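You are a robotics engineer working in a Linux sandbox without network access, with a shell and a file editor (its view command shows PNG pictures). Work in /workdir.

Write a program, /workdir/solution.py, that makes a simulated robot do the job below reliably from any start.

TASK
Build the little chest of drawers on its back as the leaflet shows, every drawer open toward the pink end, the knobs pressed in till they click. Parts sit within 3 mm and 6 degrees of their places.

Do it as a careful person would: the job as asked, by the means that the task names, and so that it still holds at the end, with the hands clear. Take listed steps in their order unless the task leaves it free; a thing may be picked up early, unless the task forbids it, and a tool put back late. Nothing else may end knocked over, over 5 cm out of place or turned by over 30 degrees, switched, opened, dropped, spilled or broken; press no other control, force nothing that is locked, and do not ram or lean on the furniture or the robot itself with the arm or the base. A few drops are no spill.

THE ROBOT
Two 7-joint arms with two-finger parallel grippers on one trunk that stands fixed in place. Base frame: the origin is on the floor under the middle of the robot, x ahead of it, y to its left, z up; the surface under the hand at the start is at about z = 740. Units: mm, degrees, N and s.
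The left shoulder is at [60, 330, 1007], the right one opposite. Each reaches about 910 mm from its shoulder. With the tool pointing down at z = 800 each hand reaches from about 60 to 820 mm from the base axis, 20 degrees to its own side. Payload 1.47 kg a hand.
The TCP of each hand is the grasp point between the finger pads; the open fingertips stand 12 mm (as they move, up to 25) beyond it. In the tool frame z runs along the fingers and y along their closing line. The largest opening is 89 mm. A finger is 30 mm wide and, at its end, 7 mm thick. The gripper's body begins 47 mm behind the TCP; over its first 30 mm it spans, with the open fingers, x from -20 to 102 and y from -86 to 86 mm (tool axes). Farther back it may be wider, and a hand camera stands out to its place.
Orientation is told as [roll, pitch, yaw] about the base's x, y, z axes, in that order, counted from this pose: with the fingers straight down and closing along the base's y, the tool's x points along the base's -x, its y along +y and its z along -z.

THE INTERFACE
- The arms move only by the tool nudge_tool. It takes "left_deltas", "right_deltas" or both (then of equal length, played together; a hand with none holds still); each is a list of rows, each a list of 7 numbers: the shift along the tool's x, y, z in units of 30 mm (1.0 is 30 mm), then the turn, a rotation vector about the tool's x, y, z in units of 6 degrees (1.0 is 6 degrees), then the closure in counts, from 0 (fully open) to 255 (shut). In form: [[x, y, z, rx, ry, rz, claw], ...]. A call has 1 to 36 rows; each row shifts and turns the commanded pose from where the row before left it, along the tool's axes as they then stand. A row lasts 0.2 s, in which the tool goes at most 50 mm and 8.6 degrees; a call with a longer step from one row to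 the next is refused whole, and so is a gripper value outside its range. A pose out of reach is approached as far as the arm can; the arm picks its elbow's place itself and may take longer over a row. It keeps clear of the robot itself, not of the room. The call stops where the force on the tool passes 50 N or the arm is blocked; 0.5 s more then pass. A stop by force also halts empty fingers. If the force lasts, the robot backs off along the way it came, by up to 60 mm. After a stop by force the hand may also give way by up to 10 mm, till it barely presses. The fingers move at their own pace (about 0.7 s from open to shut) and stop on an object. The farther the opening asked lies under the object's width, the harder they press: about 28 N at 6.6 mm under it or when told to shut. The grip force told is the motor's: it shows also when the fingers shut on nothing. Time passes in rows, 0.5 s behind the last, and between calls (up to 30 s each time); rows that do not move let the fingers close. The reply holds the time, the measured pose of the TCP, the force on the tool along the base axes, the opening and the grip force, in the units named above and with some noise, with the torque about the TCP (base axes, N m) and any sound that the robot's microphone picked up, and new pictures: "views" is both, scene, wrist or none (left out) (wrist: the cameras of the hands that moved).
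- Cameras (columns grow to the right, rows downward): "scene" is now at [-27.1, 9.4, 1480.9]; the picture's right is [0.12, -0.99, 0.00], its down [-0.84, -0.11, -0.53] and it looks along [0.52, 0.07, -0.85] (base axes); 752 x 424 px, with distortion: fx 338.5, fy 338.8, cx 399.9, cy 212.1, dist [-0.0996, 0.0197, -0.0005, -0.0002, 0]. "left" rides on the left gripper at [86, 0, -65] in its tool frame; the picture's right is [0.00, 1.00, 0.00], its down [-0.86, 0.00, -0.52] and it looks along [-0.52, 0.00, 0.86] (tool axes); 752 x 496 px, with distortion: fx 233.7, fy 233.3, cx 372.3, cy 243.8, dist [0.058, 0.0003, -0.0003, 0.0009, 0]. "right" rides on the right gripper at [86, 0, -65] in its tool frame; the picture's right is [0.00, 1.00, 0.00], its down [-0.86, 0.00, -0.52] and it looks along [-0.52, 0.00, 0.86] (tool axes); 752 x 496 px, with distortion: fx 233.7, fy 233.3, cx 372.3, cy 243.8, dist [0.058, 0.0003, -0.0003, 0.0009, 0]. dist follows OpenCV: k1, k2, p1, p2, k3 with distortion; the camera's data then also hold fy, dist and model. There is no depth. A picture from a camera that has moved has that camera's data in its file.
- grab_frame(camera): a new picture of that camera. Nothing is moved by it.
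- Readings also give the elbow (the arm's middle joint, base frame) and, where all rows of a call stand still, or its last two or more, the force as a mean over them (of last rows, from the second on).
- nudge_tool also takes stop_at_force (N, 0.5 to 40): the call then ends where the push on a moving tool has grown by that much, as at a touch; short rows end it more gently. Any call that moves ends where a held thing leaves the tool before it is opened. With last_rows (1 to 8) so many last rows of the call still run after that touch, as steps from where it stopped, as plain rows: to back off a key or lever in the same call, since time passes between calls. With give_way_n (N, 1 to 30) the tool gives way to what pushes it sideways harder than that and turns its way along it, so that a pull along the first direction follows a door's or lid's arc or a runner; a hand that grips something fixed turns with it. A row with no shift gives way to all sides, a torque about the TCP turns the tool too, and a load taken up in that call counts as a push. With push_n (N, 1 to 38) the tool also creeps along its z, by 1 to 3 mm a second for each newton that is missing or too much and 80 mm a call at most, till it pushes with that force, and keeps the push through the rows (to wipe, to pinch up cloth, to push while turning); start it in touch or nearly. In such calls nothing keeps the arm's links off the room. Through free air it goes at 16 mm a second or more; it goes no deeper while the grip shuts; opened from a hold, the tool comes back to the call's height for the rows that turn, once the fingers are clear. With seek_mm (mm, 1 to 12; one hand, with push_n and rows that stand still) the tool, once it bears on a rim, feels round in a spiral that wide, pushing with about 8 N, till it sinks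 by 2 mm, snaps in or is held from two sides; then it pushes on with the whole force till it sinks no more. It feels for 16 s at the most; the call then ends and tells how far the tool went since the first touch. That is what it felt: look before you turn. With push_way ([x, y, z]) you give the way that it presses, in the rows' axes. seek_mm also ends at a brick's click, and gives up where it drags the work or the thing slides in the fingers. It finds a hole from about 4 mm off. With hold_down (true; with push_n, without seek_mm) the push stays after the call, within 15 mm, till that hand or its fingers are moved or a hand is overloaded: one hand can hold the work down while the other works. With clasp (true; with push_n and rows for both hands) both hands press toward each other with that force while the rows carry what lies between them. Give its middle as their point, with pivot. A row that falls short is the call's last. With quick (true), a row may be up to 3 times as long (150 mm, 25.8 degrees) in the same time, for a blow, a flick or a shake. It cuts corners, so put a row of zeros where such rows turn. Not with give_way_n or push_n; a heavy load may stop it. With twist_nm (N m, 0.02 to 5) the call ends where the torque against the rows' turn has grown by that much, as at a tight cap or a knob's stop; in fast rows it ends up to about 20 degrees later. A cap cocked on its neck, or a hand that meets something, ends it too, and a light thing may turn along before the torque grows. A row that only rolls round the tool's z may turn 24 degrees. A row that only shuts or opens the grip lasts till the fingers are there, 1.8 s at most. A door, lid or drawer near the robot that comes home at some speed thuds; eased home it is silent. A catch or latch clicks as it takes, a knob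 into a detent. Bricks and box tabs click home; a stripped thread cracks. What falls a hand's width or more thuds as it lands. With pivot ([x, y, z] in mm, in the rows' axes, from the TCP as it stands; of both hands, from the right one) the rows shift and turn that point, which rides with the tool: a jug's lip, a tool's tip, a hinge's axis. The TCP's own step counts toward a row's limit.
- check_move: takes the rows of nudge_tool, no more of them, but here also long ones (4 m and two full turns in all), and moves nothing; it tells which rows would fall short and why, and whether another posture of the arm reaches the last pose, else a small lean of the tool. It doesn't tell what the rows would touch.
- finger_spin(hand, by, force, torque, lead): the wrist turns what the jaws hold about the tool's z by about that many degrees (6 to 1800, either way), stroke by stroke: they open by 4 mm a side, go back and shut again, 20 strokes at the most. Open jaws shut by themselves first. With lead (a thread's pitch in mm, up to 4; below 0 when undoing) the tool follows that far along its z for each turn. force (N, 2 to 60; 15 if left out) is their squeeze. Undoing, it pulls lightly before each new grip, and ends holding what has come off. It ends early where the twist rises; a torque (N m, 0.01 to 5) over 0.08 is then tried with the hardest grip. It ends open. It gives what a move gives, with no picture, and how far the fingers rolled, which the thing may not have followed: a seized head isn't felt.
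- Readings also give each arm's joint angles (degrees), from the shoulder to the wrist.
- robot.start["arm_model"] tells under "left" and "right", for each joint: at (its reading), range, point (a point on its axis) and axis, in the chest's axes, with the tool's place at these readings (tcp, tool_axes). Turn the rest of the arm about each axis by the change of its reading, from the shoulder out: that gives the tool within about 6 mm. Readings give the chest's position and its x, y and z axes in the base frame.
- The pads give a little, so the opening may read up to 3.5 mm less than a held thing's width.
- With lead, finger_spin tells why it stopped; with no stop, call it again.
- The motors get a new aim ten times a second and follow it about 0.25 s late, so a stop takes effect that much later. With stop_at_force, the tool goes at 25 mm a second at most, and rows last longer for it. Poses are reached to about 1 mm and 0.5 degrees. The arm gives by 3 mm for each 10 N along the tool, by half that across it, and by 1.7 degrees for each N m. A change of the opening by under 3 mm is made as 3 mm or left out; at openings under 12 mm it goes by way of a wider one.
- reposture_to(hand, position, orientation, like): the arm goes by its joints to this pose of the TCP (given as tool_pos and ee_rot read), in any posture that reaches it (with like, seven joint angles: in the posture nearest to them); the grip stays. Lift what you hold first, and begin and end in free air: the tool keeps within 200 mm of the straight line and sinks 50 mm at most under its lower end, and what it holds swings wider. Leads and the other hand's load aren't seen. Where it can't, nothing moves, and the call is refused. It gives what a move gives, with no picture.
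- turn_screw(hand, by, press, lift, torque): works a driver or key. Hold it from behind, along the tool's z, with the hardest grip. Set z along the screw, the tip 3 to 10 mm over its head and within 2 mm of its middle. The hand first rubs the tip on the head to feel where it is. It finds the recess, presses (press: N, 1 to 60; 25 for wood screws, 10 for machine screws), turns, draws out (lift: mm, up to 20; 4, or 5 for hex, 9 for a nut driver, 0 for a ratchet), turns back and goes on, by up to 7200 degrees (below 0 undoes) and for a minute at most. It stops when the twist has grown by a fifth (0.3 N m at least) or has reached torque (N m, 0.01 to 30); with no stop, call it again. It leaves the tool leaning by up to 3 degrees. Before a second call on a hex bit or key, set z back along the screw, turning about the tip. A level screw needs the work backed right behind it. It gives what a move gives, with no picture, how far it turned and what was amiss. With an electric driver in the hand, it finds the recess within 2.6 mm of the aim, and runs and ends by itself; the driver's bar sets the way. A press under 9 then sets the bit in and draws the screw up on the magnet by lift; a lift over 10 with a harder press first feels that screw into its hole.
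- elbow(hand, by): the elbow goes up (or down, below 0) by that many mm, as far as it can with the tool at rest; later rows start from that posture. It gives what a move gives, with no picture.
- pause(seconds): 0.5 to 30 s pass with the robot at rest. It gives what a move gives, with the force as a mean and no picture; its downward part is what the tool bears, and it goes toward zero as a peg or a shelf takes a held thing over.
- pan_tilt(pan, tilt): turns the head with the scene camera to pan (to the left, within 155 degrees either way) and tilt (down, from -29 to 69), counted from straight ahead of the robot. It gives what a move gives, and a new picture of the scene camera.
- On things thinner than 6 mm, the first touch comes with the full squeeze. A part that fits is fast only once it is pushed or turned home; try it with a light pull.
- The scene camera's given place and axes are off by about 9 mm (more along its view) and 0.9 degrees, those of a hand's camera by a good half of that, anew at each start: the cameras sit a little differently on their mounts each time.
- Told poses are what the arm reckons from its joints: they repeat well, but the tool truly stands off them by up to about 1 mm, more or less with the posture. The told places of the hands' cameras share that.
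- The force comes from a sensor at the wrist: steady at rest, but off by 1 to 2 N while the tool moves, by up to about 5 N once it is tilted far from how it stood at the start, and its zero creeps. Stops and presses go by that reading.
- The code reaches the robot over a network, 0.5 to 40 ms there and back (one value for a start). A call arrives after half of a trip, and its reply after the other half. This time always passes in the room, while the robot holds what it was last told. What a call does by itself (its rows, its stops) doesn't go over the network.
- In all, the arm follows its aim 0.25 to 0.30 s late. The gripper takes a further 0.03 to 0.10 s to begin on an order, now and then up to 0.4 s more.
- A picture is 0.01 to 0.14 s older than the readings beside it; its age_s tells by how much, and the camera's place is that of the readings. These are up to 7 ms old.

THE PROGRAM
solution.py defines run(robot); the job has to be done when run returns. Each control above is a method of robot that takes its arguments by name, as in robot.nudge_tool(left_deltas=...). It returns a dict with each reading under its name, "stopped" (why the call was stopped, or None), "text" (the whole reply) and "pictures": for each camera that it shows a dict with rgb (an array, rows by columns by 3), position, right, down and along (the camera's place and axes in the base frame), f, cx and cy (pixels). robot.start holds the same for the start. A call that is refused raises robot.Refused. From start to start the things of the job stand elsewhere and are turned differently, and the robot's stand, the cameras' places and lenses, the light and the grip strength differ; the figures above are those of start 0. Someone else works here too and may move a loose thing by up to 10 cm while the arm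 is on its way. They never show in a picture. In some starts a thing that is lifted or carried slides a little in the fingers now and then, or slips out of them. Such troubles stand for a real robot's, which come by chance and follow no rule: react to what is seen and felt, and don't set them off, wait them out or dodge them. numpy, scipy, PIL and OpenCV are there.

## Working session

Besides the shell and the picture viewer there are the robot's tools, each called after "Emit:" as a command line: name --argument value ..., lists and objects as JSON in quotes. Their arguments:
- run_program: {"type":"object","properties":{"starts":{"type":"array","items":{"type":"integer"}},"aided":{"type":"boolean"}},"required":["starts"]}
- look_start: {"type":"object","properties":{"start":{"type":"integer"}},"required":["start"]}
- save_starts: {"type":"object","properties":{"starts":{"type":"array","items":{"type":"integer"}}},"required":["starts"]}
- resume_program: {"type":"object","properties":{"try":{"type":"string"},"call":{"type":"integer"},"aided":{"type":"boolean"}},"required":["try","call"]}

Start 0 reads:
time_s: 0.0
left_tool_pos: [438.0, 148.0, 1062.2]
left_ee_rot: [0.0, -0.1, -0.1]
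left_force: [0.0, 0.0, 0.0]
left_wrist_torque: [0.0, 0.0, 0.0]
left_opening: 88.9
left_finger_force: 0.1
left_joint angles: [40.4, -12.0, -13.1, 113.7, -2.8, 78.0, -151.9]
left_elbow: [59.0, 345.9, 1304.0]
right_tool_pos: [432.7, -164.7, 1005.6]
right_ee_rot: [0.0, 0.0, -0.1]
right_force: [0.0, 0.0, 0.0]
right_wrist_torque: [0.0, 0.0, 0.0]
right_opening: 88.9
right_finger_force: 0.1
right_joint angles: [82.8, -22.6, -51.4, 123.8, -18.4, 71.6, -140.3]
right_elbow: [90.0, -417.0, 1290.2]
chest position: [-0.0, 0.1, 1006.9]
chest axes: [[1.0, -0.0002, 0.0], [0.0002, 1.0, 0.0], [0.0, 0.0, 1.0]]
head pan, tilt: [7.2, 58.2]
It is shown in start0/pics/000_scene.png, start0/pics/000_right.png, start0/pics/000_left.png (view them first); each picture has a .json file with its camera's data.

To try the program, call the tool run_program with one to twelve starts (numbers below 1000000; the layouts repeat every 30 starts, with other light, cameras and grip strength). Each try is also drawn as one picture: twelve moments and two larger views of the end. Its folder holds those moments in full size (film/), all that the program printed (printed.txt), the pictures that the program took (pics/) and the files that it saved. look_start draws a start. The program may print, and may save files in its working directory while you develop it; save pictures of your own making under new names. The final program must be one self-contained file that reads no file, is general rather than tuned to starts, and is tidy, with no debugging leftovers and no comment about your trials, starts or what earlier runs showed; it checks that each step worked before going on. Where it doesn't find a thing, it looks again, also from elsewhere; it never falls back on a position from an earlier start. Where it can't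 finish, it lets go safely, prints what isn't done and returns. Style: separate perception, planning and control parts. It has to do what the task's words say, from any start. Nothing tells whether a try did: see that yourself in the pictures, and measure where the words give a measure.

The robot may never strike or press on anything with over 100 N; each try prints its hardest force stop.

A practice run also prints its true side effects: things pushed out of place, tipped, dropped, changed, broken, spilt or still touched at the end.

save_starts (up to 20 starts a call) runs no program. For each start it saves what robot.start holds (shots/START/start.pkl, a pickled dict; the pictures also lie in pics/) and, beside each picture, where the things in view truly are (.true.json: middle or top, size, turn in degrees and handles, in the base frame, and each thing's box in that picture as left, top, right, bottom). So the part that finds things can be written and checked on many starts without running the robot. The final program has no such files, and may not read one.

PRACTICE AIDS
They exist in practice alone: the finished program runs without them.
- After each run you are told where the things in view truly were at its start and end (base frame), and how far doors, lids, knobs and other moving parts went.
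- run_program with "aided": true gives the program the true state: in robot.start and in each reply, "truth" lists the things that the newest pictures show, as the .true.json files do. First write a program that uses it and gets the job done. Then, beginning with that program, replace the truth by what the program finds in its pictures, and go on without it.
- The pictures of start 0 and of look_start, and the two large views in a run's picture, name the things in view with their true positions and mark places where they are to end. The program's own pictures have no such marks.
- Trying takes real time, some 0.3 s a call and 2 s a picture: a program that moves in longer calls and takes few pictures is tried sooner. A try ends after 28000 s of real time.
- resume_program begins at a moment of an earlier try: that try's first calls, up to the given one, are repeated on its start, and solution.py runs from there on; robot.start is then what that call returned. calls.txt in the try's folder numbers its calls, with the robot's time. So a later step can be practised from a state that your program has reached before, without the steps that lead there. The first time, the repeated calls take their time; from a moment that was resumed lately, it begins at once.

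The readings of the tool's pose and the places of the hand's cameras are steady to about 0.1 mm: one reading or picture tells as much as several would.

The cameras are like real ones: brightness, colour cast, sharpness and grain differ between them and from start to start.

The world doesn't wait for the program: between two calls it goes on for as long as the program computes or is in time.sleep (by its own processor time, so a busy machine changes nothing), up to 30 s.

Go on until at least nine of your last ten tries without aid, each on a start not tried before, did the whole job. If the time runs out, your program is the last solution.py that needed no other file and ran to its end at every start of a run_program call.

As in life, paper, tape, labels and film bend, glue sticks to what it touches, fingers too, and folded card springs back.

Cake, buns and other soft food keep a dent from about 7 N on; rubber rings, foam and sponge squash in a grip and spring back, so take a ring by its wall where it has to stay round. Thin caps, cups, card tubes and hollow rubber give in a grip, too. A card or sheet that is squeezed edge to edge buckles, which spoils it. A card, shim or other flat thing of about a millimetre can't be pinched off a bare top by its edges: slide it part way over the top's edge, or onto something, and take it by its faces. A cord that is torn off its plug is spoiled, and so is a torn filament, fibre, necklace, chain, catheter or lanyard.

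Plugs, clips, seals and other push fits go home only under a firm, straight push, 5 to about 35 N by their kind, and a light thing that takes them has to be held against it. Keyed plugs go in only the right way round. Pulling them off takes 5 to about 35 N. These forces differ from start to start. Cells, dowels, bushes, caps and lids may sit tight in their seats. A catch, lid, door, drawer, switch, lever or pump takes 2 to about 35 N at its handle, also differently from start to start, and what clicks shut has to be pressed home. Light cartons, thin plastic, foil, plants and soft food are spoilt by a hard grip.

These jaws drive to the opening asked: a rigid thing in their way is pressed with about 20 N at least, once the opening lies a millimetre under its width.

```bash
cd /workdir; ls -laR . | head -50; cat start0/pics/*.json; nproc; free -g; python3 -V; pip list 2>/dev/null
```

```text
.:
total 16
drwxr-xr-x  4 agent agent 4096 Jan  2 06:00 .
drwxr-xr-x 22 root  root  4096 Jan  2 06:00 ..
drwxr-xr-x  2 agent agent 4096 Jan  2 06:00 pics
drwxr-xr-x  3 agent agent 4096 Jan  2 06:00 start0

./pics:
total 8
drwxr-xr-x 2 agent agent 4096 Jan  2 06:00 .
drwxr-xr-x 4 agent agent 4096 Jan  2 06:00 ..

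./start0:
total 12
drwxr-xr-x 3 agent agent 4096 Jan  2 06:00 .
drwxr-xr-x 4 agent agent 4096 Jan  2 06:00 ..
drwxr-xr-x 2 agent agent 4096 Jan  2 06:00 pics

./start0/pics:
total 1632
drwxr-xr-x 2 agent agent   4096 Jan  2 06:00 .
drwxr-xr-x 3 agent agent   4096 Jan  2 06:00 ..
-rw-r--r-- 1 agent agent    269 Jan  1  1970 000_left.json
-rw-r--r-- 1 agent agent 598953 Jan  1  1970 000_left.png
-rw-r--r-- 1 agent agent    272 Jan  1  1970 000_right.json
-rw-r--r-- 1 agent agent 540352 Jan  1  1970 000_right.png
-rw-r--r-- 1 agent agent    274 Jan  1  1970 000_scene.json
-rw-r--r-- 1 agent agent 505469 Jan  1  1970 000_scene.png
{"position": [352.4, 148.4, 1126.2], "right": [-0.0006, 1.0, 0.002], "down": [0.8563, -0.0004, 0.5165], "along": [0.5165, 0.002, -0.8563], "f": 233.7, "cx": 372.3, "cy": 243.8, "fy": 233.3, "dist": [0.058, 0.0003, -0.0003, 0.0009, 0], "model": "radial", "age_s": 0.039}{"position": [346.8, -164.5, 1070.8], "right": [-0.0012, 1.0, 0.0022], "down": [0.8568, -0.0001, 0.5156], "along": [0.5157, 0.0026, -0.8568], "f": 233.7, "cx": 372.3, "cy": 243.8, "fy": 233.3, "dist": [0.058, 0.0003, -0.0003, 0.0009, 0], "model": "radial", "age_s": 0.035}{"position": [-27.1, 9.4, 1480.9], "right": [0.1244, -0.9922, 0.0], "down": [-0.8429, -0.1057, -0.5276], "along": [0.5235, 0.0656, -0.8495], "f": 338.5, "cx": 399.9, "cy": 212.1, "fy": 338.8, "dist": [-0.0996, 0.0197, -0.0005, -0.0002, 0], "model": "radial", "age_s": 0.024}2
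               total        used        free      shared  buff/cache   available
Mem:               3           0           3           0           0           3
Swap:              0           0           0
Python 3.13.15
```

View /workdir/start0/pics/000_scene.png

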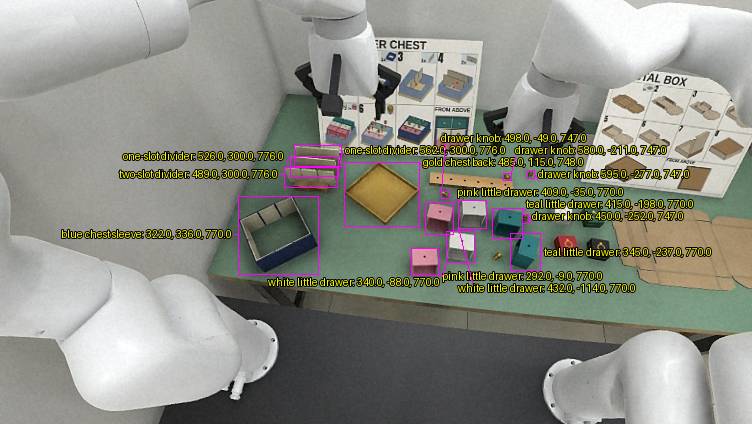

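View /workdir/start0/pics/000_right.png

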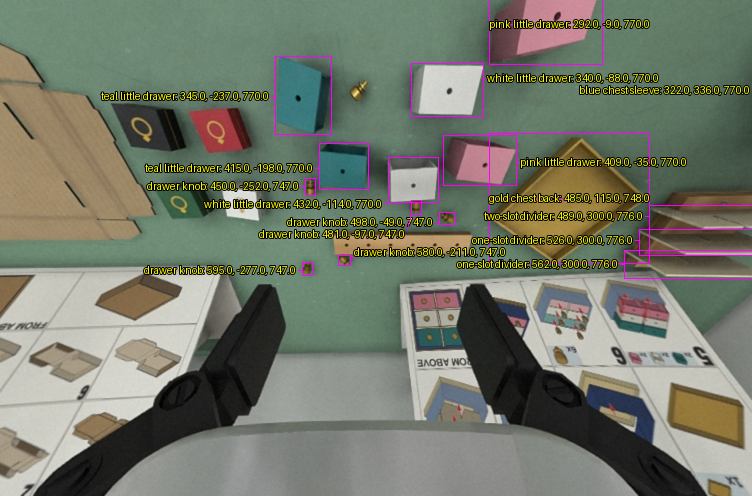

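View /workdir/start0/pics/000_left.png

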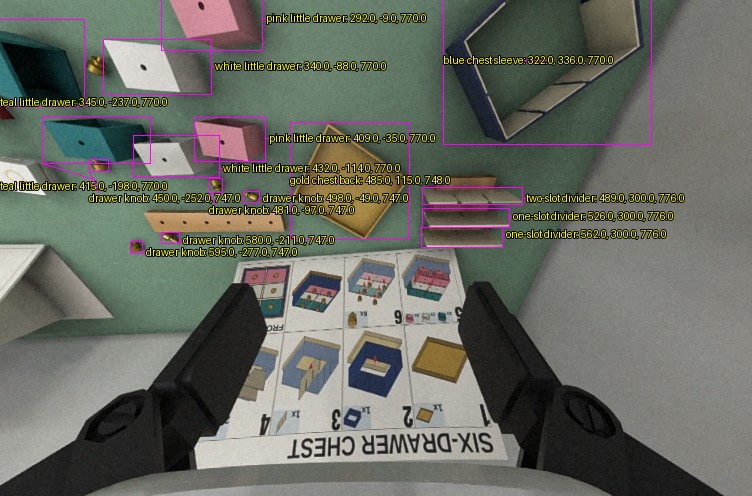

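Emit:
save_starts --starts '[0,1,2,3,4,5,6,7,8,9,10,11,12,13,14,15,16,17,18,19]'

```text
shots/0: start.pkl, pics/000_scene.true.json, pics/000_right.true.json, pics/000_left.true.json
shots/1: start.pkl, pics/000_scene.true.json, pics/000_right.true.json, pics/000_left.true.json
shots/2: start.pkl, pics/000_scene.true.json, pics/000_right.true.json, pics/000_left.true.json
shots/3: start.pkl, pics/000_scene.true.json, pics/000_right.true.json, pics/000_left.true.json
shots/4: start.pkl, pics/000_scene.true.json, pics/000_right.true.json, pics/000_left.true.json
shots/5: start.pkl, pics/000_scene.true.json, pics/000_right.true.json, pics/000_left.true.json
shots/6: start.pkl, pics/000_scene.true.json, pics/000_right.true.json, pics/000_left.true.json
shots/7: start.pkl, pics/000_scene.true.json, pics/000_right.true.json, pics/000_left.true.json
shots/8: start.pkl, pics/000_scene.true.json, pics/000_right.true.json, pics/000_left.true.json
shots/9: start.pkl, pics/000_scene.true.json, pics/000_right.true.json, pics/000_left.true.json
shots/10: start.pkl, pics/000_scene.true.json, pics/000_right.true.json, pics/000_left.true.json
shots/11: start.pkl, pics/000_scene.true.json, pics/000_right.true.json, pics/000_left.true.json
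shots/12: start.pkl, pics/000_scene.true.json, pics/000_right.true.json, pics/000_left.true.json
shots/13: start.pkl, pics/000_scene.true.json, pics/000_right.true.json, pics/000_left.true.json
shots/14: start.pkl, pics/000_scene.true.json, pics/000_right.true.json, pics/000_left.true.json
shots/15: start.pkl, pics/000_scene.true.json, pics/000_right.true.json, pics/000_left.true.json
shots/16: start.pkl, pics/000_scene.true.json, pics/000_right.true.json, pics/000_left.true.json
shots/17: start.pkl, pics/000_scene.true.json, pics/000_right.true.json, pics/000_left.true.json
shots/18: start.pkl, pics/000_scene.true.json, pics/000_right.true.json, pics/000_left.true.json
shots/19: start.pkl, pics/000_scene.true.json, pics/000_right.true.json, pics/000_left.true.json
```

Emit:
look_start --start 1

```text
time_s: 0.0
left_tool_pos: [383.6, 258.3, 1073.6]
left_ee_rot: [0.0, 0.0, -0.1]
left_force: [0.0, 0.0, 0.0]
left_wrist_torque: [0.0, 0.0, 0.0]
left_opening: 88.9
left_finger_force: 0.1
left_joint angles: [8.5, -28.6, 3.0, 126.3, 1.4, 82.4, -169.1]
left_elbow: [-34.0, 341.0, 1289.0]
right_tool_pos: [449.8, -108.1, 993.9]
right_ee_rot: [0.0, 0.0, 0.0]
right_force: [0.0, 0.0, 0.0]
right_wrist_torque: [0.0, 0.0, 0.0]
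right_opening: 88.9
right_finger_force: 0.1
right_joint angles: [27.7, -4.9, 1.9, 118.0, 0.2, 67.0, -150.5]
right_elbow: [83.2, -315.9, 1303.0]
chest position: [-0.1, 0.0, 1007.0]
chest axes: [[1.0, 0.0, 0.0], [0.0, 1.0, 0.0], [0.0, 0.0, 1.0]]
head pan, tilt: [7.5, 56.3]
pictures: runs/002_start1/pics/000_scene.png, runs/002_start1/pics/000_right.png, runs/002_start1/pics/000_left.png
```

```bash
cd /workdir; ls -R shots/0; cat shots/0/pics/000_scene.true.json; echo; python3 -c "
import pickle
d=pickle.load(open('shots/0/start.pkl','rb'))
for k,v in d.items():
    if k=='pictures':
        for c,p in v.items(): print(c,{a:(b if a!='rgb' else b.shape) for a,b in p.items()})
    else: print(k,repr(v))
"; python3 -c "import cv2,numpy,scipy,PIL;print(cv2.__version__,numpy.__version__,scipy.__version__,PIL.__version__)"; python3 -c "import matplotlib"; which gcc g++ cc
```

```text
shots/0:
pics
start.pkl

shots/0/pics:
000_left.json
000_left.png
000_left.true.json
000_right.json
000_right.png
000_right.true.json
000_scene.json
000_scene.png
000_scene.true.json
{"time_s": 0.0, "things": [{"name": "gold chest back", "centre": [485.0, 115.0, 748.0], "size": [132.0, 143.0, 16.0], "yaw": 147.0, "tilt": 0, "foot_top_z": [740.0, 756.0], "box": [344, 162, 419, 226]}, {"name": "blue chest sleeve", "centre": [322.0, 336.0, 770.0], "size": [125.0, 136.0, 60.0], "yaw": -142.0, "tilt": 0, "foot_top_z": [740.0, 800.0], "box": [238, 196, 318, 274]}, {"name": "two-slot divider", "centre": [489.0, 300.0, 776.0], "size": [129.0, 3.0, 60.0], "yaw": -90.0, "tilt": 0, "foot_top_z": [746.0, 806.0], "box": [284, 167, 337, 187]}, {"name": "one-slot divider", "centre": [526.0, 300.0, 776.0], "size": [118.0, 3.0, 60.0], "yaw": -90.0, "tilt": 2, "foot_top_z": [746.0, 806.0], "box": [290, 156, 338, 176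]}, {"name": "one-slot divider", "centre": [562.0, 300.0, 776.0], "size": [118.0, 3.0, 60.0], "yaw": -90.0, "tilt": 2, "foot_top_z": [746.0, 806.0], "box": [294, 145, 341, 166]}, {"name": "pink little drawer", "centre": [292.0, -9.0, 770.0], "size": [54.0, 38.0, 60.0], "yaw": -82.0, "tilt": 0, "foot_top_z": [740.0, 800.0], "box": [411, 248, 438, 275]}, {"name": "pink little drawer", "centre": [409.0, -35.0, 770.0], "size": [54.0, 38.0, 60.0], "yaw": -97.0, "tilt": 0, "foot_top_z": [740.0, 800.0], "box": [425, 203, 453, 234]}, {"name": "white little drawer", "centre": [340.0, -88.0, 770.0], "size": [54.0, 38.0, 60.0], "yaw": -92.0, "tilt": 0, "foot_top_z": [740.0, 800.0], "box": [446, 231, 474, 262]}, {"name": "white little drawer", "centre": [432.0, -114.0, 770.0], "size": [54.0, 38.0, 60.0], "yaw": -87.0, "tilt": 0, "foot_top_z": [740.0, 800.0], "box": [458, 200, 486, 228]}, {"name": "teal little drawer", "centre": [345.0, -237.0, 770.0], "size": [54.0, 38.0, 60.0], "yaw": 164.0, "tilt": 0, "foot_top_z": [740.0, 800.0], "box": [510, 233, 540, 270]}, {"name": "teal little drawer", "centre": [415.0, -198.0, 770.0], "size": [54.0, 38.0, 60.0], "yaw": -96.0, "tilt": 0, "foot_top_z": [740.0, 800.0], "box": [492, 208, 522, 238]}, {"name": "drawer knob", "centre": [450.0, -252.0, 747.0], "size": [14.0, 14.0, 22.0], "yaw": 172.0, "tilt": 90, "foot_top_z": [740.0, 754.0], "box": [522, 214, 528, 223]}, {"name": "drawer knob", "centre": [580.0, -211.0, 747.0], "size": [14.0, 14.0, 22.0], "yaw": 40.0, "tilt": 90, "foot_top_z": [740.0, 754.0], "box": [503, 173, 511, 180]}, {"name": "drawer knob", "centre": [498.0, -49.0, 747.0], "size": [14.0, 14.0, 22.0], "yaw": -121.0, "tilt": 90, "foot_top_z": [740.0, 754.0], "box": [441, 191, 449, 198]}, {"name": "drawer knob", "centre": [595.0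, -277.0, 747.0], "size": [14.0, 14.0, 22.0], "yaw": 161.0, "tilt": 90, "foot_top_z": [740.0, 754.0], "box": [527, 170, 534, 178]}, {"name": "drawer knob", "centre": [481.0, -97.0, 747.0], "size": [14.0, 14.0, 22.0], "yaw": 3.0, "tilt": 90, "foot_top_z": [740.0, 754.0]}]}
stopped None
text 'time_s: 0.0\nleft_tool_pos: [438.0, 148.0, 1062.2]\nleft_ee_rot: [0.0, -0.1, -0.1]\nleft_force: [0.0, 0.0, 0.0]\nleft_wrist_torque: [0.0, 0.0, 0.0]\nleft_opening: 88.9\nleft_finger_force: 0.1\nleft_joint angles: [40.4, -12.0, -13.1, 113.7, -2.8, 78.0, -151.9]\nleft_elbow: [59.0, 345.9, 1304.0]\nright_tool_pos: [432.7, -164.7, 1005.6]\nright_ee_rot: [0.0, 0.0, -0.1]\nright_force: [0.0, 0.0, 0.0]\nright_wrist_torque: [0.0, 0.0, 0.0]\nright_opening: 88.9\nright_finger_force: 0.1\nright_joint angles: [82.8, -22.6, -51.4, 123.8, -18.4, 71.6, -140.3]\nright_elbow: [90.0, -417.0, 1290.2]\nchest position: [-0.0, 0.1, 1006.9]\nchest axes: [[1.0, -0.0002, 0.0], [0.0002, 1.0, 0.0], [0.0, 0.0, 1.0]]\nhead pan, tilt: [7.2, 58.2]'
time_s 0.0
left_tool_pos [438.0, 148.0, 1062.2]
left_ee_rot [0.0, -0.1, -0.1]
left_force [0.0, 0.0, 0.0]
left_wrist_torque [0.0, 0.0, 0.0]
left_opening 88.9
left_finger_force 0.1
left_joint angles [40.4, -12.0, -13.1, 113.7, -2.8, 78.0, -151.9]
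left_elbow [59.0, 345.9, 1304.0]
right_tool_pos [432.7, -164.7, 1005.6]
right_ee_rot [0.0, 0.0, -0.1]
right_force [0.0, 0.0, 0.0]
right_wrist_torque [0.0, 0.0, 0.0]
right_opening 88.9
right_finger_force 0.1
right_joint angles [82.8, -22.6, -51.4, 123.8, -18.4, 71.6, -140.3]
right_elbow [90.0, -417.0, 1290.2]
chest position [-0.0, 0.1, 1006.9]
chest axes [[1.0, -0.0002, 0.0], [0.0002, 1.0, 0.0], [0.0, 0.0, 1.0]]
head pan, tilt [7.2, 58.2]
scene {'position': array([ -27.1,    9.4, 1480.9]), 'right': array([ 0.1244, -0.9922,  0.    ]), 'down': array([-0.8429, -0.1057, -0.5276]), 'along': array([ 0.5235,  0.0656, -0.8495]), 'f': 338.5, 'cx': 399.9, 'cy': 212.1, 'fy': 338.8, 'dist': array([-0.0996,  0.0197, -0.0005, -0.0002,  0.    ]), 'model': 'radial', 'age_s': 0.024, 'rgb': (424, 752, 3)}
right {'position': array([ 346.8, -164.5, 1070.8]), 'right': array([-0.0012,  1.    ,  0.0022]), 'down': array([ 8.568e-01, -1.000e-04,  5.156e-01]), 'along': array([ 0.5157,  0.0026, -0.8568]), 'f': 233.7, 'cx': 372.3, 'cy': 243.8, 'fy': 233.3, 'dist': array([ 0.058 ,  0.0003, -0.0003,  0.0009,  0.    ]), 'model': 'radial', 'age_s': 0.035, 'rgb': (496, 752, 3)}
left {'position': array([ 352.4,  148.4, 1126.2]), 'right': array([-6.e-04,  1.e+00,  2.e-03]), 'down': array([ 8.563e-01, -4.000e-04,  5.165e-01]), 'along': array([ 0.5165,  0.002 , -0.8563]), 'f': 233.7, 'cx': 372.3, 'cy': 243.8, 'fy': 233.3, 'dist': array([ 0.058 ,  0.0003, -0.0003,  0.0009,  0.    ]), 'model': 'radial', 'age_s': 0.039, 'rgb': (496, 752, 3)}
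arm_model {'left': {'at': [40.37, -11.99, -13.07, 113.68, -2.79, 77.96, -151.94], 'range': [[-175.0, 175.0], [-116.0, 118.0], [-175.0, 175.0], [-3.0, 181.0], [-175.0, 175.0], [-95.0, 178.0], [-175.0, 175.0]], 'point': [[60.0, 330.0, 0.0], [60.0, 330.0, 0.0], [13.6, 369.4, 286.6], [59.4, 346.1, 297.2], [370.8, 183.7, 301.9], [370.8, 183.7, 301.9], [437.9, 147.9, 205.0]], 'axis': [[0.0, 0.0, -1.0], [0.6478, 0.7618, 0.0], [0.1583, -0.1346, -0.9782], [0.4624, 0.8854, -0.047], [-0.8626, 0.4615, 0.2075], [0.4719, 0.8817, 0.0006], [-0.0012, -0.0001, 1.0]], 'slides': [False, False, False, False, False, False, False], 'tcp': [438.1, 147.9, 55.2], 'tool_axes': [[-1.0, 0.0017, -0.0012], [0.0017, 1.0, 0.0001], [0.0012, 0.0001, -1.0]]}, 'right': {'at': [82.84, -22.59, -51.4, 123.8, -18.42, 71.65, -140.26], 'range': [[-175.0, 175.0], [-116.0, 118.0], [-175.0, 175.0], [-3.0, 181.0], [-175.0, 175.0], [-95.0, 178.0], [-175.0, 175.0]], 'point': [[60.0, -330.0, 0.0], [60.0, -330.0, 0.0], [46.0, -441.7, 270.5], [90.5, -416.8, 283.1], [374.1, -213.3, 245.2], [374.1, -213.3, 245.2], [432.6, -164.7, 148.2]], 'axis': [[0.0, 0.0, 1.0], [-0.9922, 0.1246, 0.0], [-0.0478, -0.3811, 0.9233], [-0.5292, 0.7937, 0.3001], [0.7306, 0.6061, -0.3145], [-0.6384, 0.7697, 0.0002], [0.0002, 0.0004, -1.0]], 'slides': [False, False, False, False, False, False, False], 'tcp': [432.7, -164.7, -1.6], 'tool_axes': [[-1.0, 0.0011, -0.0002], [0.0011, 1.0, 0.0004], [0.0002, 0.0004, -1.0]]}}
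4.12.0 2.3.5 1.16.1 12.3.0Traceback (most recent call last):
  File "<string>", line 1, in <module>
    import matplotlib
ModuleNotFoundError: No module named 'matplotlib'
which: no gcc in (/usr/local/sbin:/usr/local/bin:/usr/sbin:/usr/bin:/sbin:/bin)
which: no g++ in (/usr/local/sbin:/usr/local/bin:/usr/sbin:/usr/bin:/sbin:/bin)
which: no cc in (/usr/local/sbin:/usr/local/bin:/usr/sbin:/usr/bin:/sbin:/bin)
```

View /workdir/runs/002_start1/pics/000_scene.png

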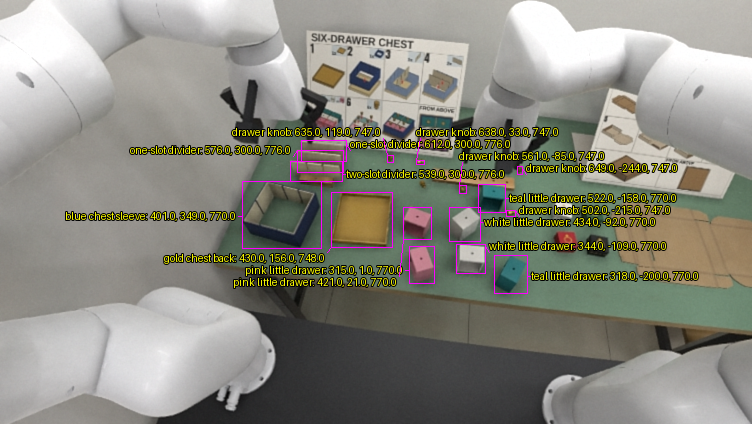

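Emit:
save_starts --starts '[20,21,22,23,24,25,26,27,28,29]'

```text
shots/20: start.pkl, pics/000_scene.true.json, pics/000_right.true.json, pics/000_left.true.json
shots/21: start.pkl, pics/000_scene.true.json, pics/000_right.true.json, pics/000_left.true.json
shots/22: start.pkl, pics/000_scene.true.json, pics/000_right.true.json, pics/000_left.true.json
shots/23: start.pkl, pics/000_scene.true.json, pics/000_right.true.json, pics/000_left.true.json
shots/24: start.pkl, pics/000_scene.true.json, pics/000_right.true.json, pics/000_left.true.json
shots/25: start.pkl, pics/000_scene.true.json, pics/000_right.true.json, pics/000_left.true.json
shots/26: start.pkl, pics/000_scene.true.json, pics/000_right.true.json, pics/000_left.true.json
shots/27: start.pkl, pics/000_scene.true.json, pics/000_right.true.json, pics/000_left.true.json
shots/28: start.pkl, pics/000_scene.true.json, pics/000_right.true.json, pics/000_left.true.json
shots/29: start.pkl, pics/000_scene.true.json, pics/000_right.true.json, pics/000_left.true.json
```

```bash
cd /workdir; cat > /tmp/tab.py <<'E'
import json,glob,pickle
for s in range(30):
    seen={}
    for c in ['scene','right','left']:
        for t in json.load(open(f'shots/{s}/pics/000_{c}.true.json'))['things']:
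            seen[(t['name'],tuple(t['centre']))]=t
    d=pickle.load(open(f'shots/{s}/start.pkl','rb'))
    print('==',s,d['left_tool_pos'],d['right_tool_pos'],d['head pan, tilt'],d['chest position'])
    by={}
    for (n,c),t in seen.items(): by.setdefault((n,tuple(t['size'])),[]).append((int(c[0]),int(c[1]),int(c[2]),int(t['yaw']),t['tilt']))
    for k,v in by.items(): print('  ',k,v)
E
python3 /tmp/tab.py | head -150
```

```text
== 0 [438.0, 148.0, 1062.2] [432.7, -164.7, 1005.6] [7.2, 58.2] [-0.0, 0.1, 1006.9]
   ('gold chest back', (132.0, 143.0, 16.0)) [(485, 115, 748, 147, 0)]
   ('blue chest sleeve', (125.0, 136.0, 60.0)) [(322, 336, 770, -142, 0)]
   ('two-slot divider', (129.0, 3.0, 60.0)) [(489, 300, 776, -90, 0)]
   ('one-slot divider', (118.0, 3.0, 60.0)) [(526, 300, 776, -90, 2), (562, 300, 776, -90, 2)]
   ('pink little drawer', (54.0, 38.0, 60.0)) [(292, -9, 770, -82, 0), (409, -35, 770, -97, 0)]
   ('white little drawer', (54.0, 38.0, 60.0)) [(340, -88, 770, -92, 0), (432, -114, 770, -87, 0)]
   ('teal little drawer', (54.0, 38.0, 60.0)) [(345, -237, 770, 164, 0), (415, -198, 770, -96, 0)]
   ('drawer knob', (14.0, 14.0, 22.0)) [(450, -252, 747, 172, 90), (580, -211, 747, 40, 90), (498, -49, 747, -121, 90), (595, -277, 747, 161, 90), (481, -97, 747, 3, 90)]
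== 1 [383.6, 258.3, 1073.6] [449.8, -108.1, 993.9] [7.5, 56.3] [-0.1, 0.0, 1007.0]
   ('gold chest back', (132.0, 143.0, 16.0)) [(430, 156, 748, -86, 0)]
   ('blue chest sleeve', (125.0, 136.0, 60.0)) [(401, 349, 770, 172, 0)]
   ('two-slot divider', (129.0, 3.0, 60.0)) [(539, 300, 776, -90, 0)]
   ('one-slot divider', (118.0, 3.0, 60.0)) [(576, 300, 776, -90, 2), (612, 300, 776, -90, 2)]
   ('pink little drawer', (54.0, 38.0, 60.0)) [(315, 1, 770, -156, 0), (421, 21, 770, -106, 0)]
   ('white little drawer', (54.0, 38.0, 60.0)) [(344, -109, 770, -88, 0), (434, -92, 770, 135, 0)]
   ('teal little drawer', (54.0, 38.0, 60.0)) [(318, -200, 770, 155, 0), (522, -158, 770, -90, 0)]
   ('drawer knob', (14.0, 14.0, 22.0)) [(561, -85, 747, 39, 90), (502, -215, 747, -73, 90), (638, 33, 747, -69, 90), (649, -244, 747, -175, 90), (635, 119, 747, 162, 90)]
== 2 [468.0, 257.2, 1014.5] [533.8, -219.8, 980.2] [12.9, 51.8] [-0.1, 0.1, 1006.9]
   ('gold chest back', (132.0, 143.0, 16.0)) [(548, 158, 748, 17, 0)]
   ('blue chest sleeve', (125.0, 136.0, 60.0)) [(506, 391, 770, -142, 0)]
   ('two-slot divider', (129.0, 3.0, 60.0)) [(639, 350, 776, -90, 0)]
   ('one-slot divider', (118.0, 3.0, 60.0)) [(676, 350, 776, -90, 2), (712, 350, 776, -90, 2)]
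   ('pink little drawer', (54.0, 38.0, 60.0)) [(411, 109, 770, -63, 0), (567, 11, 770, 57, 0)]
   ('white little drawer', (54.0, 38.0, 60.0)) [(412, -2, 770, -179, 0), (524, -84, 770, 49, 0)]
   ('teal little drawer', (54.0, 38.0, 60.0)) [(476, -208, 770, 96, 0), (576, -165, 770, -73, 0)]
   ('drawer knob', (14.0, 14.0, 22.0)) [(613, -76, 747, 45, 90), (765, -149, 747, -47, 90), (725, -63, 747, 20, 90), (795, -195, 747, 70, 90), (715, -216, 747, -120, 90)]
== 3 [395.3, 240.3, 1052.8] [477.5, -117.3, 981.0] [12.2, 57.2] [0.1, 0.0, 1006.9]
   ('gold chest back', (132.0, 143.0, 16.0)) [(508, 102, 748, -98, 0)]
   ('blue chest sleeve', (125.0, 136.0, 60.0)) [(393, 272, 770, 80, 0)]
   ('two-slot divider', (129.0, 3.0, 60.0)) [(539, 300, 776, -90, 0)]
   ('one-slot divider', (118.0, 3.0, 60.0)) [(576, 300, 776, -90, 2), (612, 300, 776, -90, 2)]
   ('pink little drawer', (54.0, 38.0, 60.0)) [(363, -14, 770, -88, 0), (464, -27, 770, -66, 0)]
   ('white little drawer', (54.0, 38.0, 60.0)) [(391, -89, 770, 5, 0), (476, -132, 770, -76, 0)]
   ('teal little drawer', (54.0, 38.0, 60.0)) [(303, -146, 770, -103, 0), (410, -168, 770, -91, 0)]
   ('drawer knob', (14.0, 14.0, 22.0)) [(709, -242, 747, -48, 90), (552, -19, 747, -88, 90), (552, 204, 747, -10, 90), (463, -237, 747, -28, 90), (649, 28, 747, -68, 90)]
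== 4 [382.1, 261.4, 1057.9] [490.7, -116.4, 979.7] [12.1, 53.5] [0.1, 0.1, 1006.8]
   ('gold chest back', (132.0, 143.0, 16.0)) [(512, 169, 748, 99, 0)]
   ('blue chest sleeve', (125.0, 136.0, 60.0)) [(428, 375, 770, -110, 0)]
   ('two-slot divider', (129.0, 3.0, 60.0)) [(589, 350, 776, -90, 0)]
   ('one-slot divider', (118.0, 3.0, 60.0)) [(626, 350, 776, -90, 2), (662, 350, 776, -90, 2)]
   ('pink little drawer', (54.0, 38.0, 60.0)) [(409, 2, 770, -100, 0), (520, -1, 770, -86, 0)]
   ('white little drawer', (54.0, 38.0, 60.0)) [(435, -73, 770, -90, 0), (500, -92, 770, -92, 0)]
   ('teal little drawer', (54.0, 38.0, 60.0)) [(437, -179, 770, 31, 0), (550, -193, 770, 26, 0)]
   ('drawer knob', (14.0, 14.0, 22.0)) [(612, -68, 747, 156, 90), (645, 91, 747, -95, 90), (709, -151, 747, 41, 90), (723, -108, 747, 106, 90), (695, -57, 747, -107, 90)]
== 5 [437.3, 152.1, 1018.2] [457.9, -238.1, 1013.2] [2.5, 56.5] [-0.0, -0.2, 1007.1]
   ('gold chest back', (132.0, 143.0, 16.0)) [(520, 100, 748, -107, 0)]
   ('blue chest sleeve', (125.0, 136.0, 60.0)) [(408, 307, 770, -73, 0)]
   ('two-slot divider', (129.0, 3.0, 60.0)) [(539, 300, 776, -90, 0)]
   ('one-slot divider', (118.0, 3.0, 60.0)) [(576, 300, 776, -90, 2), (612, 300, 776, -90, 2)]
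   ('pink little drawer', (54.0, 38.0, 60.0)) [(384, 11, 770, -122, 0), (473, -39, 770, 79, 0)]
   ('white little drawer', (54.0, 38.0, 60.0)) [(310, -64, 770, 173, 0), (433, -122, 770, -90, 0)]
   ('teal little drawer', (54.0, 38.0, 60.0)) [(429, -268, 770, 175, 0), (512, -181, 770, 119, 0)]
   ('drawer knob', (14.0, 14.0, 22.0)) [(531, -54, 747, 21, 90), (519, -262, 747, 19, 90), (636, -240, 747, 1, 90), (521, -120, 747, 50, 90), (661, -201, 747, 57, 90)]
== 6 [439.3, 147.2, 1017.3] [435.3, -156.9, 1027.2] [15.2, 56.8] [-0.0, -0.1, 1007.0]
   ('gold chest back', (132.0, 143.0, 16.0)) [(495, 86, 748, -96, 0)]
   ('blue chest sleeve', (125.0, 136.0, 60.0)) [(378, 324, 770, 84, 0)]
   ('two-slot divider', (129.0, 3.0, 60.0)) [(539, 300, 776, -90, 0)]
   ('one-slot divider', (118.0, 3.0, 60.0)) [(576, 300, 776, -90, 2), (612, 300, 776, -90, 2)]
   ('pink little drawer', (54.0, 38.0, 60.0)) [(309, 19, 770, -95, 0), (456, -36, 770, -70, 0)]
   ('white little drawer', (54.0, 38.0, 60.0)) [(327, -85, 770, -17, 0), (459, -129, 770, 28, 0)]
   ('teal little drawer', (54.0, 38.0, 60.0)) [(350, -190, 770, 159, 0), (492, -218, 770, -96, 0)]
   ('drawer knob', (14.0, 14.0, 22.0)) [(634, 169, 747, 82, 90), (613, 34, 747, 9, 90), (480, 197, 747, 120, 90), (544, -177, 747, 62, 90), (655, -204, 747, -153, 90)]
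== 7 [495.4, 347.6, 993.4] [454.0, -89.9, 1002.0] [15.6, 57.6] [0.1, -0.1, 1007.1]
   ('gold chest back', (132.0, 143.0, 16.0)) [(359, 232, 748, -155, 0)]
   ('blue chest sleeve', (125.0, 136.0, 60.0)) [(356, 448, 770, -75, 0)]
   ('two-slot divider', (129.0, 3.0, 60.0)) [(489, 400, 776, -90, 0)]
   ('one-slot divider', (118.0, 3.0, 60.0)) [(526, 400, 776, -90, 2), (562, 400, 776, -90, 2)]
   ('pink little drawer', (54.0, 38.0, 60.0)) [(291, 54, 770, -137, 0), (421, 80, 770, -64, 0)]
   ('white little drawer', (54.0, 38.0, 60.0)) [(301, -32, 770, -80, 0), (456, -15, 770, 121, 0)]
   ('teal little drawer', (54.0, 38.0, 60.0)) [(417, -166, 770, -19, 0), (462, -98, 770, 179, 0)]
   ('drawer knob', (14.0, 14.0, 22.0)) [(589, 100, 747, -43, 90), (693, -57, 747, -100, 90), (389, -70, 747, 6, 90), (515, -53, 747, -5, 90), (510, 192, 747, 33, 90)]
== 8 [459.2, 272.3, 980.5] [447.2, -119.8, 1002.8] [-0.1, 50.9] [-0.1, 0.0, 1007.1]
   ('gold chest back', (132.0, 143.0, 16.0)) [(653, 141, 748, -92, 0)]
   ('blue chest sleeve', (125.0, 136.0, 60.0)) [(495, 329, 770, 29, 0)]
   ('two-slot divider', (129.0, 3.0, 60.0)) [(639, 300, 776, -90, 0)]
   ('one-slot divider', (118.0, 3.0, 60.0)) [(676, 300, 776, -90, 2), (712, 300, 776, -90, 2)]
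   ('pink little drawer', (54.0, 38.0, 60.0)) [(405, 40, 770, -96, 0), (520, 48, 770, -98, 0)]
   ('white little drawer', (54.0, 38.0, 60.0)) [(462, -61, 770, -127, 0), (601, -130, 770, 29, 0)]
   ('teal little drawer', (54.0, 38.0, 60.0)) [(496, -265, 770, -86, 0), (453, -183, 770, -93, 0)]
   ('drawer knob', (14.0, 14.0, 22.0)) [(764, -268, 747, 49, 90), (828, -207, 747, 165, 90), (742, -103, 747, -173, 90), (741, -58, 747, 174, 90), (719, 29, 747, 99, 90)]
== 9 [446.4, 121.5, 991.7] [425.8, -181.1, 1066.4] [11.9, 53.2] [0.1, -0.0, 1006.8]
   ('gold chest back', (132.0, 143.0, 16.0)) [(552, 86, 748, -81, 0)]
   ('blue chest sleeve', (125.0, 136.0, 60.0)) [(499, 334, 770, 31, 0)]
   ('two-slot divider', (129.0, 3.0, 60.0)) [(639, 300, 776, -90, 0)]
   ('one-slot divider', (118.0, 3.0, 60.0)) [(676, 300, 776, -90, 2), (712, 300, 776, -90, 2)]
   ('pink little drawer', (54.0, 38.0, 60.0)) [(390, -68, 770, 67, 0), (517, -40, 770, -92, 0)]
   ('white little drawer', (54.0, 38.0, 60.0)) [(462, -130, 770, -71, 0), (543, -129, 770, -51, 0)]
   ('teal little drawer', (54.0, 38.0, 60.0)) [(469, -231, 770, -108, 0), (582, -220, 770, 57, 0)]
   ('drawer knob', (14.0, 14.0, 22.0)) [(655, 200, 747, -154, 90), (625, -88, 747, 130, 90), (617, -36, 747, -58, 90), (784, -193, 747, 157, 90), (600, -282, 747, 155, 90)]
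== 10 [491.8, 283.1, 1000.8] [435.3, -157.1, 993.7] [18.7, 55.5] [0.1, -0.0, 1007.0]
   ('gold chest back', (132.0, 143.0, 16.0)) [(550, 167, 748, -30, 0)]
   ('blue chest sleeve', (125.0, 136.0, 60.0)) [(476, 391, 770, 64, 0)]
   ('two-slot divider', (129.0, 3.0, 60.0)) [(589, 350, 776, -90, 0)]
   ('one-slot divider', (118.0, 3.0, 60.0)) [(626, 350, 776, -90, 2), (662, 350, 776, -90, 2)]
   ('pink little drawer', (54.0, 38.0, 60.0)) [(373, 48, 770, -109, 0), (455, 8, 770, -87, 0)]
   ('white little drawer', (54.0, 38.0, 60.0)) [(531, 18, 770, -88, 0), (478, -90, 770, -81, 0)]
   ('teal little drawer', (54.0, 38.0, 60.0)) [(417, -218, 770, 72, 0), (560, -173, 770, 179, 0)]
   ('drawer knob', (14.0, 14.0, 22.0)) [(544, -86, 747, -65, 90), (589, -2, 747, 166, 90), (669, 139, 747, -78, 90), (745, -190, 747, -1, 90), (820, -85, 747, -14, 90)]
== 11 [407.2, 220.8, 1061.1] [437.2, -150.3, 1024.0] [5.4, 56.7] [-0.1, 0.1, 1007.0]
   ('gold chest back', (132.0, 143.0, 16.0)) [(450, 96, 748, -83, 0)]
   ('blue chest sleeve', (125.0, 136.0, 60.0)) [(378, 282, 770, 32, 0)]
   ('two-slot divider', (129.0, 3.0, 60.0)) [(539, 300, 776, -90, 0)]
   ('one-slot divider', (118.0, 3.0, 60.0)) [(576, 300, 776, -90, 2), (612, 300, 776, -90, 2)]
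   ('pink little drawer', (54.0, 38.0, 60.0)) [(305, -156, 770, 16, 0), (491, -24, 770, 101, 0)]
   ('white little drawer', (54.0, 38.0, 60.0)) [(381, -138, 770, 96, 0), (398, -46, 770, -105, 0)]
   ('teal little drawer', (54.0, 38.0, 60.0)) [(402, -220, 770, 155, 0), (459, -138, 770, 62, 0)]
   ('drawer knob', (14.0, 14.0, 22.0)) [(536, -173, 747, 44, 90), (541, -131, 747, 73, 90), (629, -83, 747, 154, 90), (490, -226, 747, -30, 90), (599, 88, 747, -149, 90)]
== 12 [413.3, 337.6, 1077.0] [550.6, -94.9, 991.8] [15.7, 53.7] [0.1, 0.2, 1007.2]
   ('gold chest back', (132.0, 143.0, 16.0)) [(510, 204, 748, 88, 0)]
   ('blue chest sleeve', (125.0, 136.0, 60.0)) [(447, 412, 770, 56, 0)]
   ('two-slot divider', (129.0, 3.0, 60.0)) [(589, 400, 776, -90, 0)]
   ('one-slot divider', (118.0, 3.0, 60.0)) [(626, 400, 776, -90, 2), (662, 400, 776, -90, 2)]
   ('pink little drawer', (54.0, 38.0, 60.0)) [(434, 66, 770, -117, 0), (552, 57, 770, -93, 0)]
   ('white little drawer', (54.0, 38.0, 60.0)) [(351, 77, 770, -87, 0), (491, -21, 770, -58, 0)]
   ('teal little drawer', (54.0, 38.0, 60.0)) [(401, -139, 770, -92, 0), (595, -57, 770, 76, 0)]
   ('drawer knob', (14.0, 14.0, 22.0)) [(679, -22, 747, 139, 90), (630, 231, 747, 131, 90), (560, -180, 747, -102, 90), (497, -155, 747, -49, 90), (664, 109, 747, 28, 90)]
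== 13 [442.5, 133.7, 1063.3] [419.3, -198.4, 1028.5] [2.8, 59.4] [-0.1, -0.1, 1006.9]
   ('gold chest back', (132.0, 143.0, 16.0)) [(484, 101, 748, 141, 0)]
   ('blue chest sleeve', (125.0, 136.0, 60.0)) [(347, 358, 770, 27, 0)]
   ('two-slot divider', (129.0, 3.0, 60.0)) [(489, 300, 776, -90, 0)]
   ('one-slot divider', (118.0, 3.0, 60.0)) [(526, 300, 776, -90, 2), (562, 300, 776, -90, 2)]
   ('pink little drawer', (54.0, 38.0, 60.0)) [(319, 1, 770, -83, 0), (478, -51, 770, 86, 0)]
   ('white little drawer', (54.0, 38.0, 60.0)) [(328, -101, 770, -142, 0), (446, -131, 770, -161, 0)]
   ('teal little drawer', (54.0, 38.0, 60.0)) [(301, -231, 770, -129, 0), (382, -206, 770, -83, 0)]
   ('drawer knob', (14.0, 14.0, 22.0)) [(595, 256, 747, 120, 90), (505, -110, 747, -108, 90), (473, -189, 747, 40, 90), (402, -36, 747, 53, 90), (473, -271, 747, -45, 90)]
== 14 [411.6, 211.3, 1037.1] [546.2, -87.2, 997.4] [13.5, 51.7] [0.0, -0.0, 1006.9]
   ('gold chest back', (132.0, 143.0, 16.0)) [(597, 135, 748, 9, 0)]
   ('blue chest sleeve', (125.0, 136.0, 60.0)) [(462, 345, 770, -165, 0)]
   ('two-slot divider', (129.0, 3.0, 60.0)) [(639, 300, 776, -90, 0)]
   ('one-slot divider', (118.0, 3.0, 60.0)) [(676, 300, 776, -90, 2), (712, 300, 776, -90, 2)]
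   ('pink little drawer', (54.0, 38.0, 60.0)) [(427, 64, 770, -166, 0), (627, -15, 770, -109, 0)]
   ('white little drawer', (54.0, 38.0, 60.0)) [(445, -24, 770, 25, 0), (491, -123, 770, -62, 0)]
   ('teal little drawer', (54.0, 38.0, 60.0)) [(501, -218, 770, 46, 0), (588, -162, 770, 12, 0)]
   ('drawer knob', (14.0, 14.0, 22.0)) [(633, -83, 747, 54, 90), (565, -107, 747, -97, 90), (790, -151, 747, -174, 90), (530, 13, 747, 58, 90), (835, -211, 747, -178, 90)]
== 15 [429.9, 321.5, 1019.2] [443.0, -134.8, 995.2] [11.5, 54.0] [-0.1, 0.0, 1007.0]
   ('gold chest back', (132.0, 143.0, 16.0)) [(535, 140, 748, 88, 0)]
   ('blue chest sleeve', (125.0, 136.0, 60.0)) [(427, 341, 770, -46, 0)]
   ('two-slot divider', (129.0, 3.0, 60.0)) [(589, 350, 776, -90, 0)]
   ('one-slot divider', (118.0, 3.0, 60.0)) [(626, 350, 776, -90, 2), (662, 350, 776, -90, 2)]
   ('pink little drawer', (54.0, 38.0, 60.0)) [(365, -63, 770, 140, 0), (424, 75, 770, -85, 0)]
   ('white little drawer', (54.0, 38.0, 60.0)) [(466, -34, 770, -75, 0), (551, -76, 770, -30, 0)]
   ('teal little drawer', (54.0, 38.0, 60.0)) [(445, -156, 770, 55, 0), (578, -192, 770, -101, 0)]
   ('drawer knob', (14.0, 14.0, 22.0)) [(585, 2, 747, -33, 90), (548, 293, 747, -79, 90), (697, -150, 747, 33, 90), (655, 203, 747, 105, 90), (527, -235, 747, -179, 90)]
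== 16 [503.0, 336.4, 994.7] [440.6, -142.2, 996.2] [3.0, 59.6] [-0.1, 0.0, 1007.1]
   ('gold chest back', (132.0, 143.0, 16.0)) [(512, 178, 748, 76, 0)]
   ('blue chest sleeve', (125.0, 136.0, 60.0)) [(319, 246, 770, -60, 0)]
   ('two-slot divider', (129.0, 3.0, 60.0)) [(489, 350, 776, -90, 0)]
   ('one-slot divider', (118.0, 3.0, 60.0)) [(526, 350, 776, -90, 2), (562, 350, 776, -90, 2)]
   ('pink little drawer', (54.0, 38.0, 60.0)) [(328, -127, 770, -170, 0), (480, 29, 770, -75, 0)]Traceback (most recent call last):
  File "/tmp/tab.py", line 11, in <module>
    for k,v in by.items(): print('  ',k,v)
                           ~~~~~^^^^^^^^^^
BrokenPipeError: [Errno 32] Broken pipe
```

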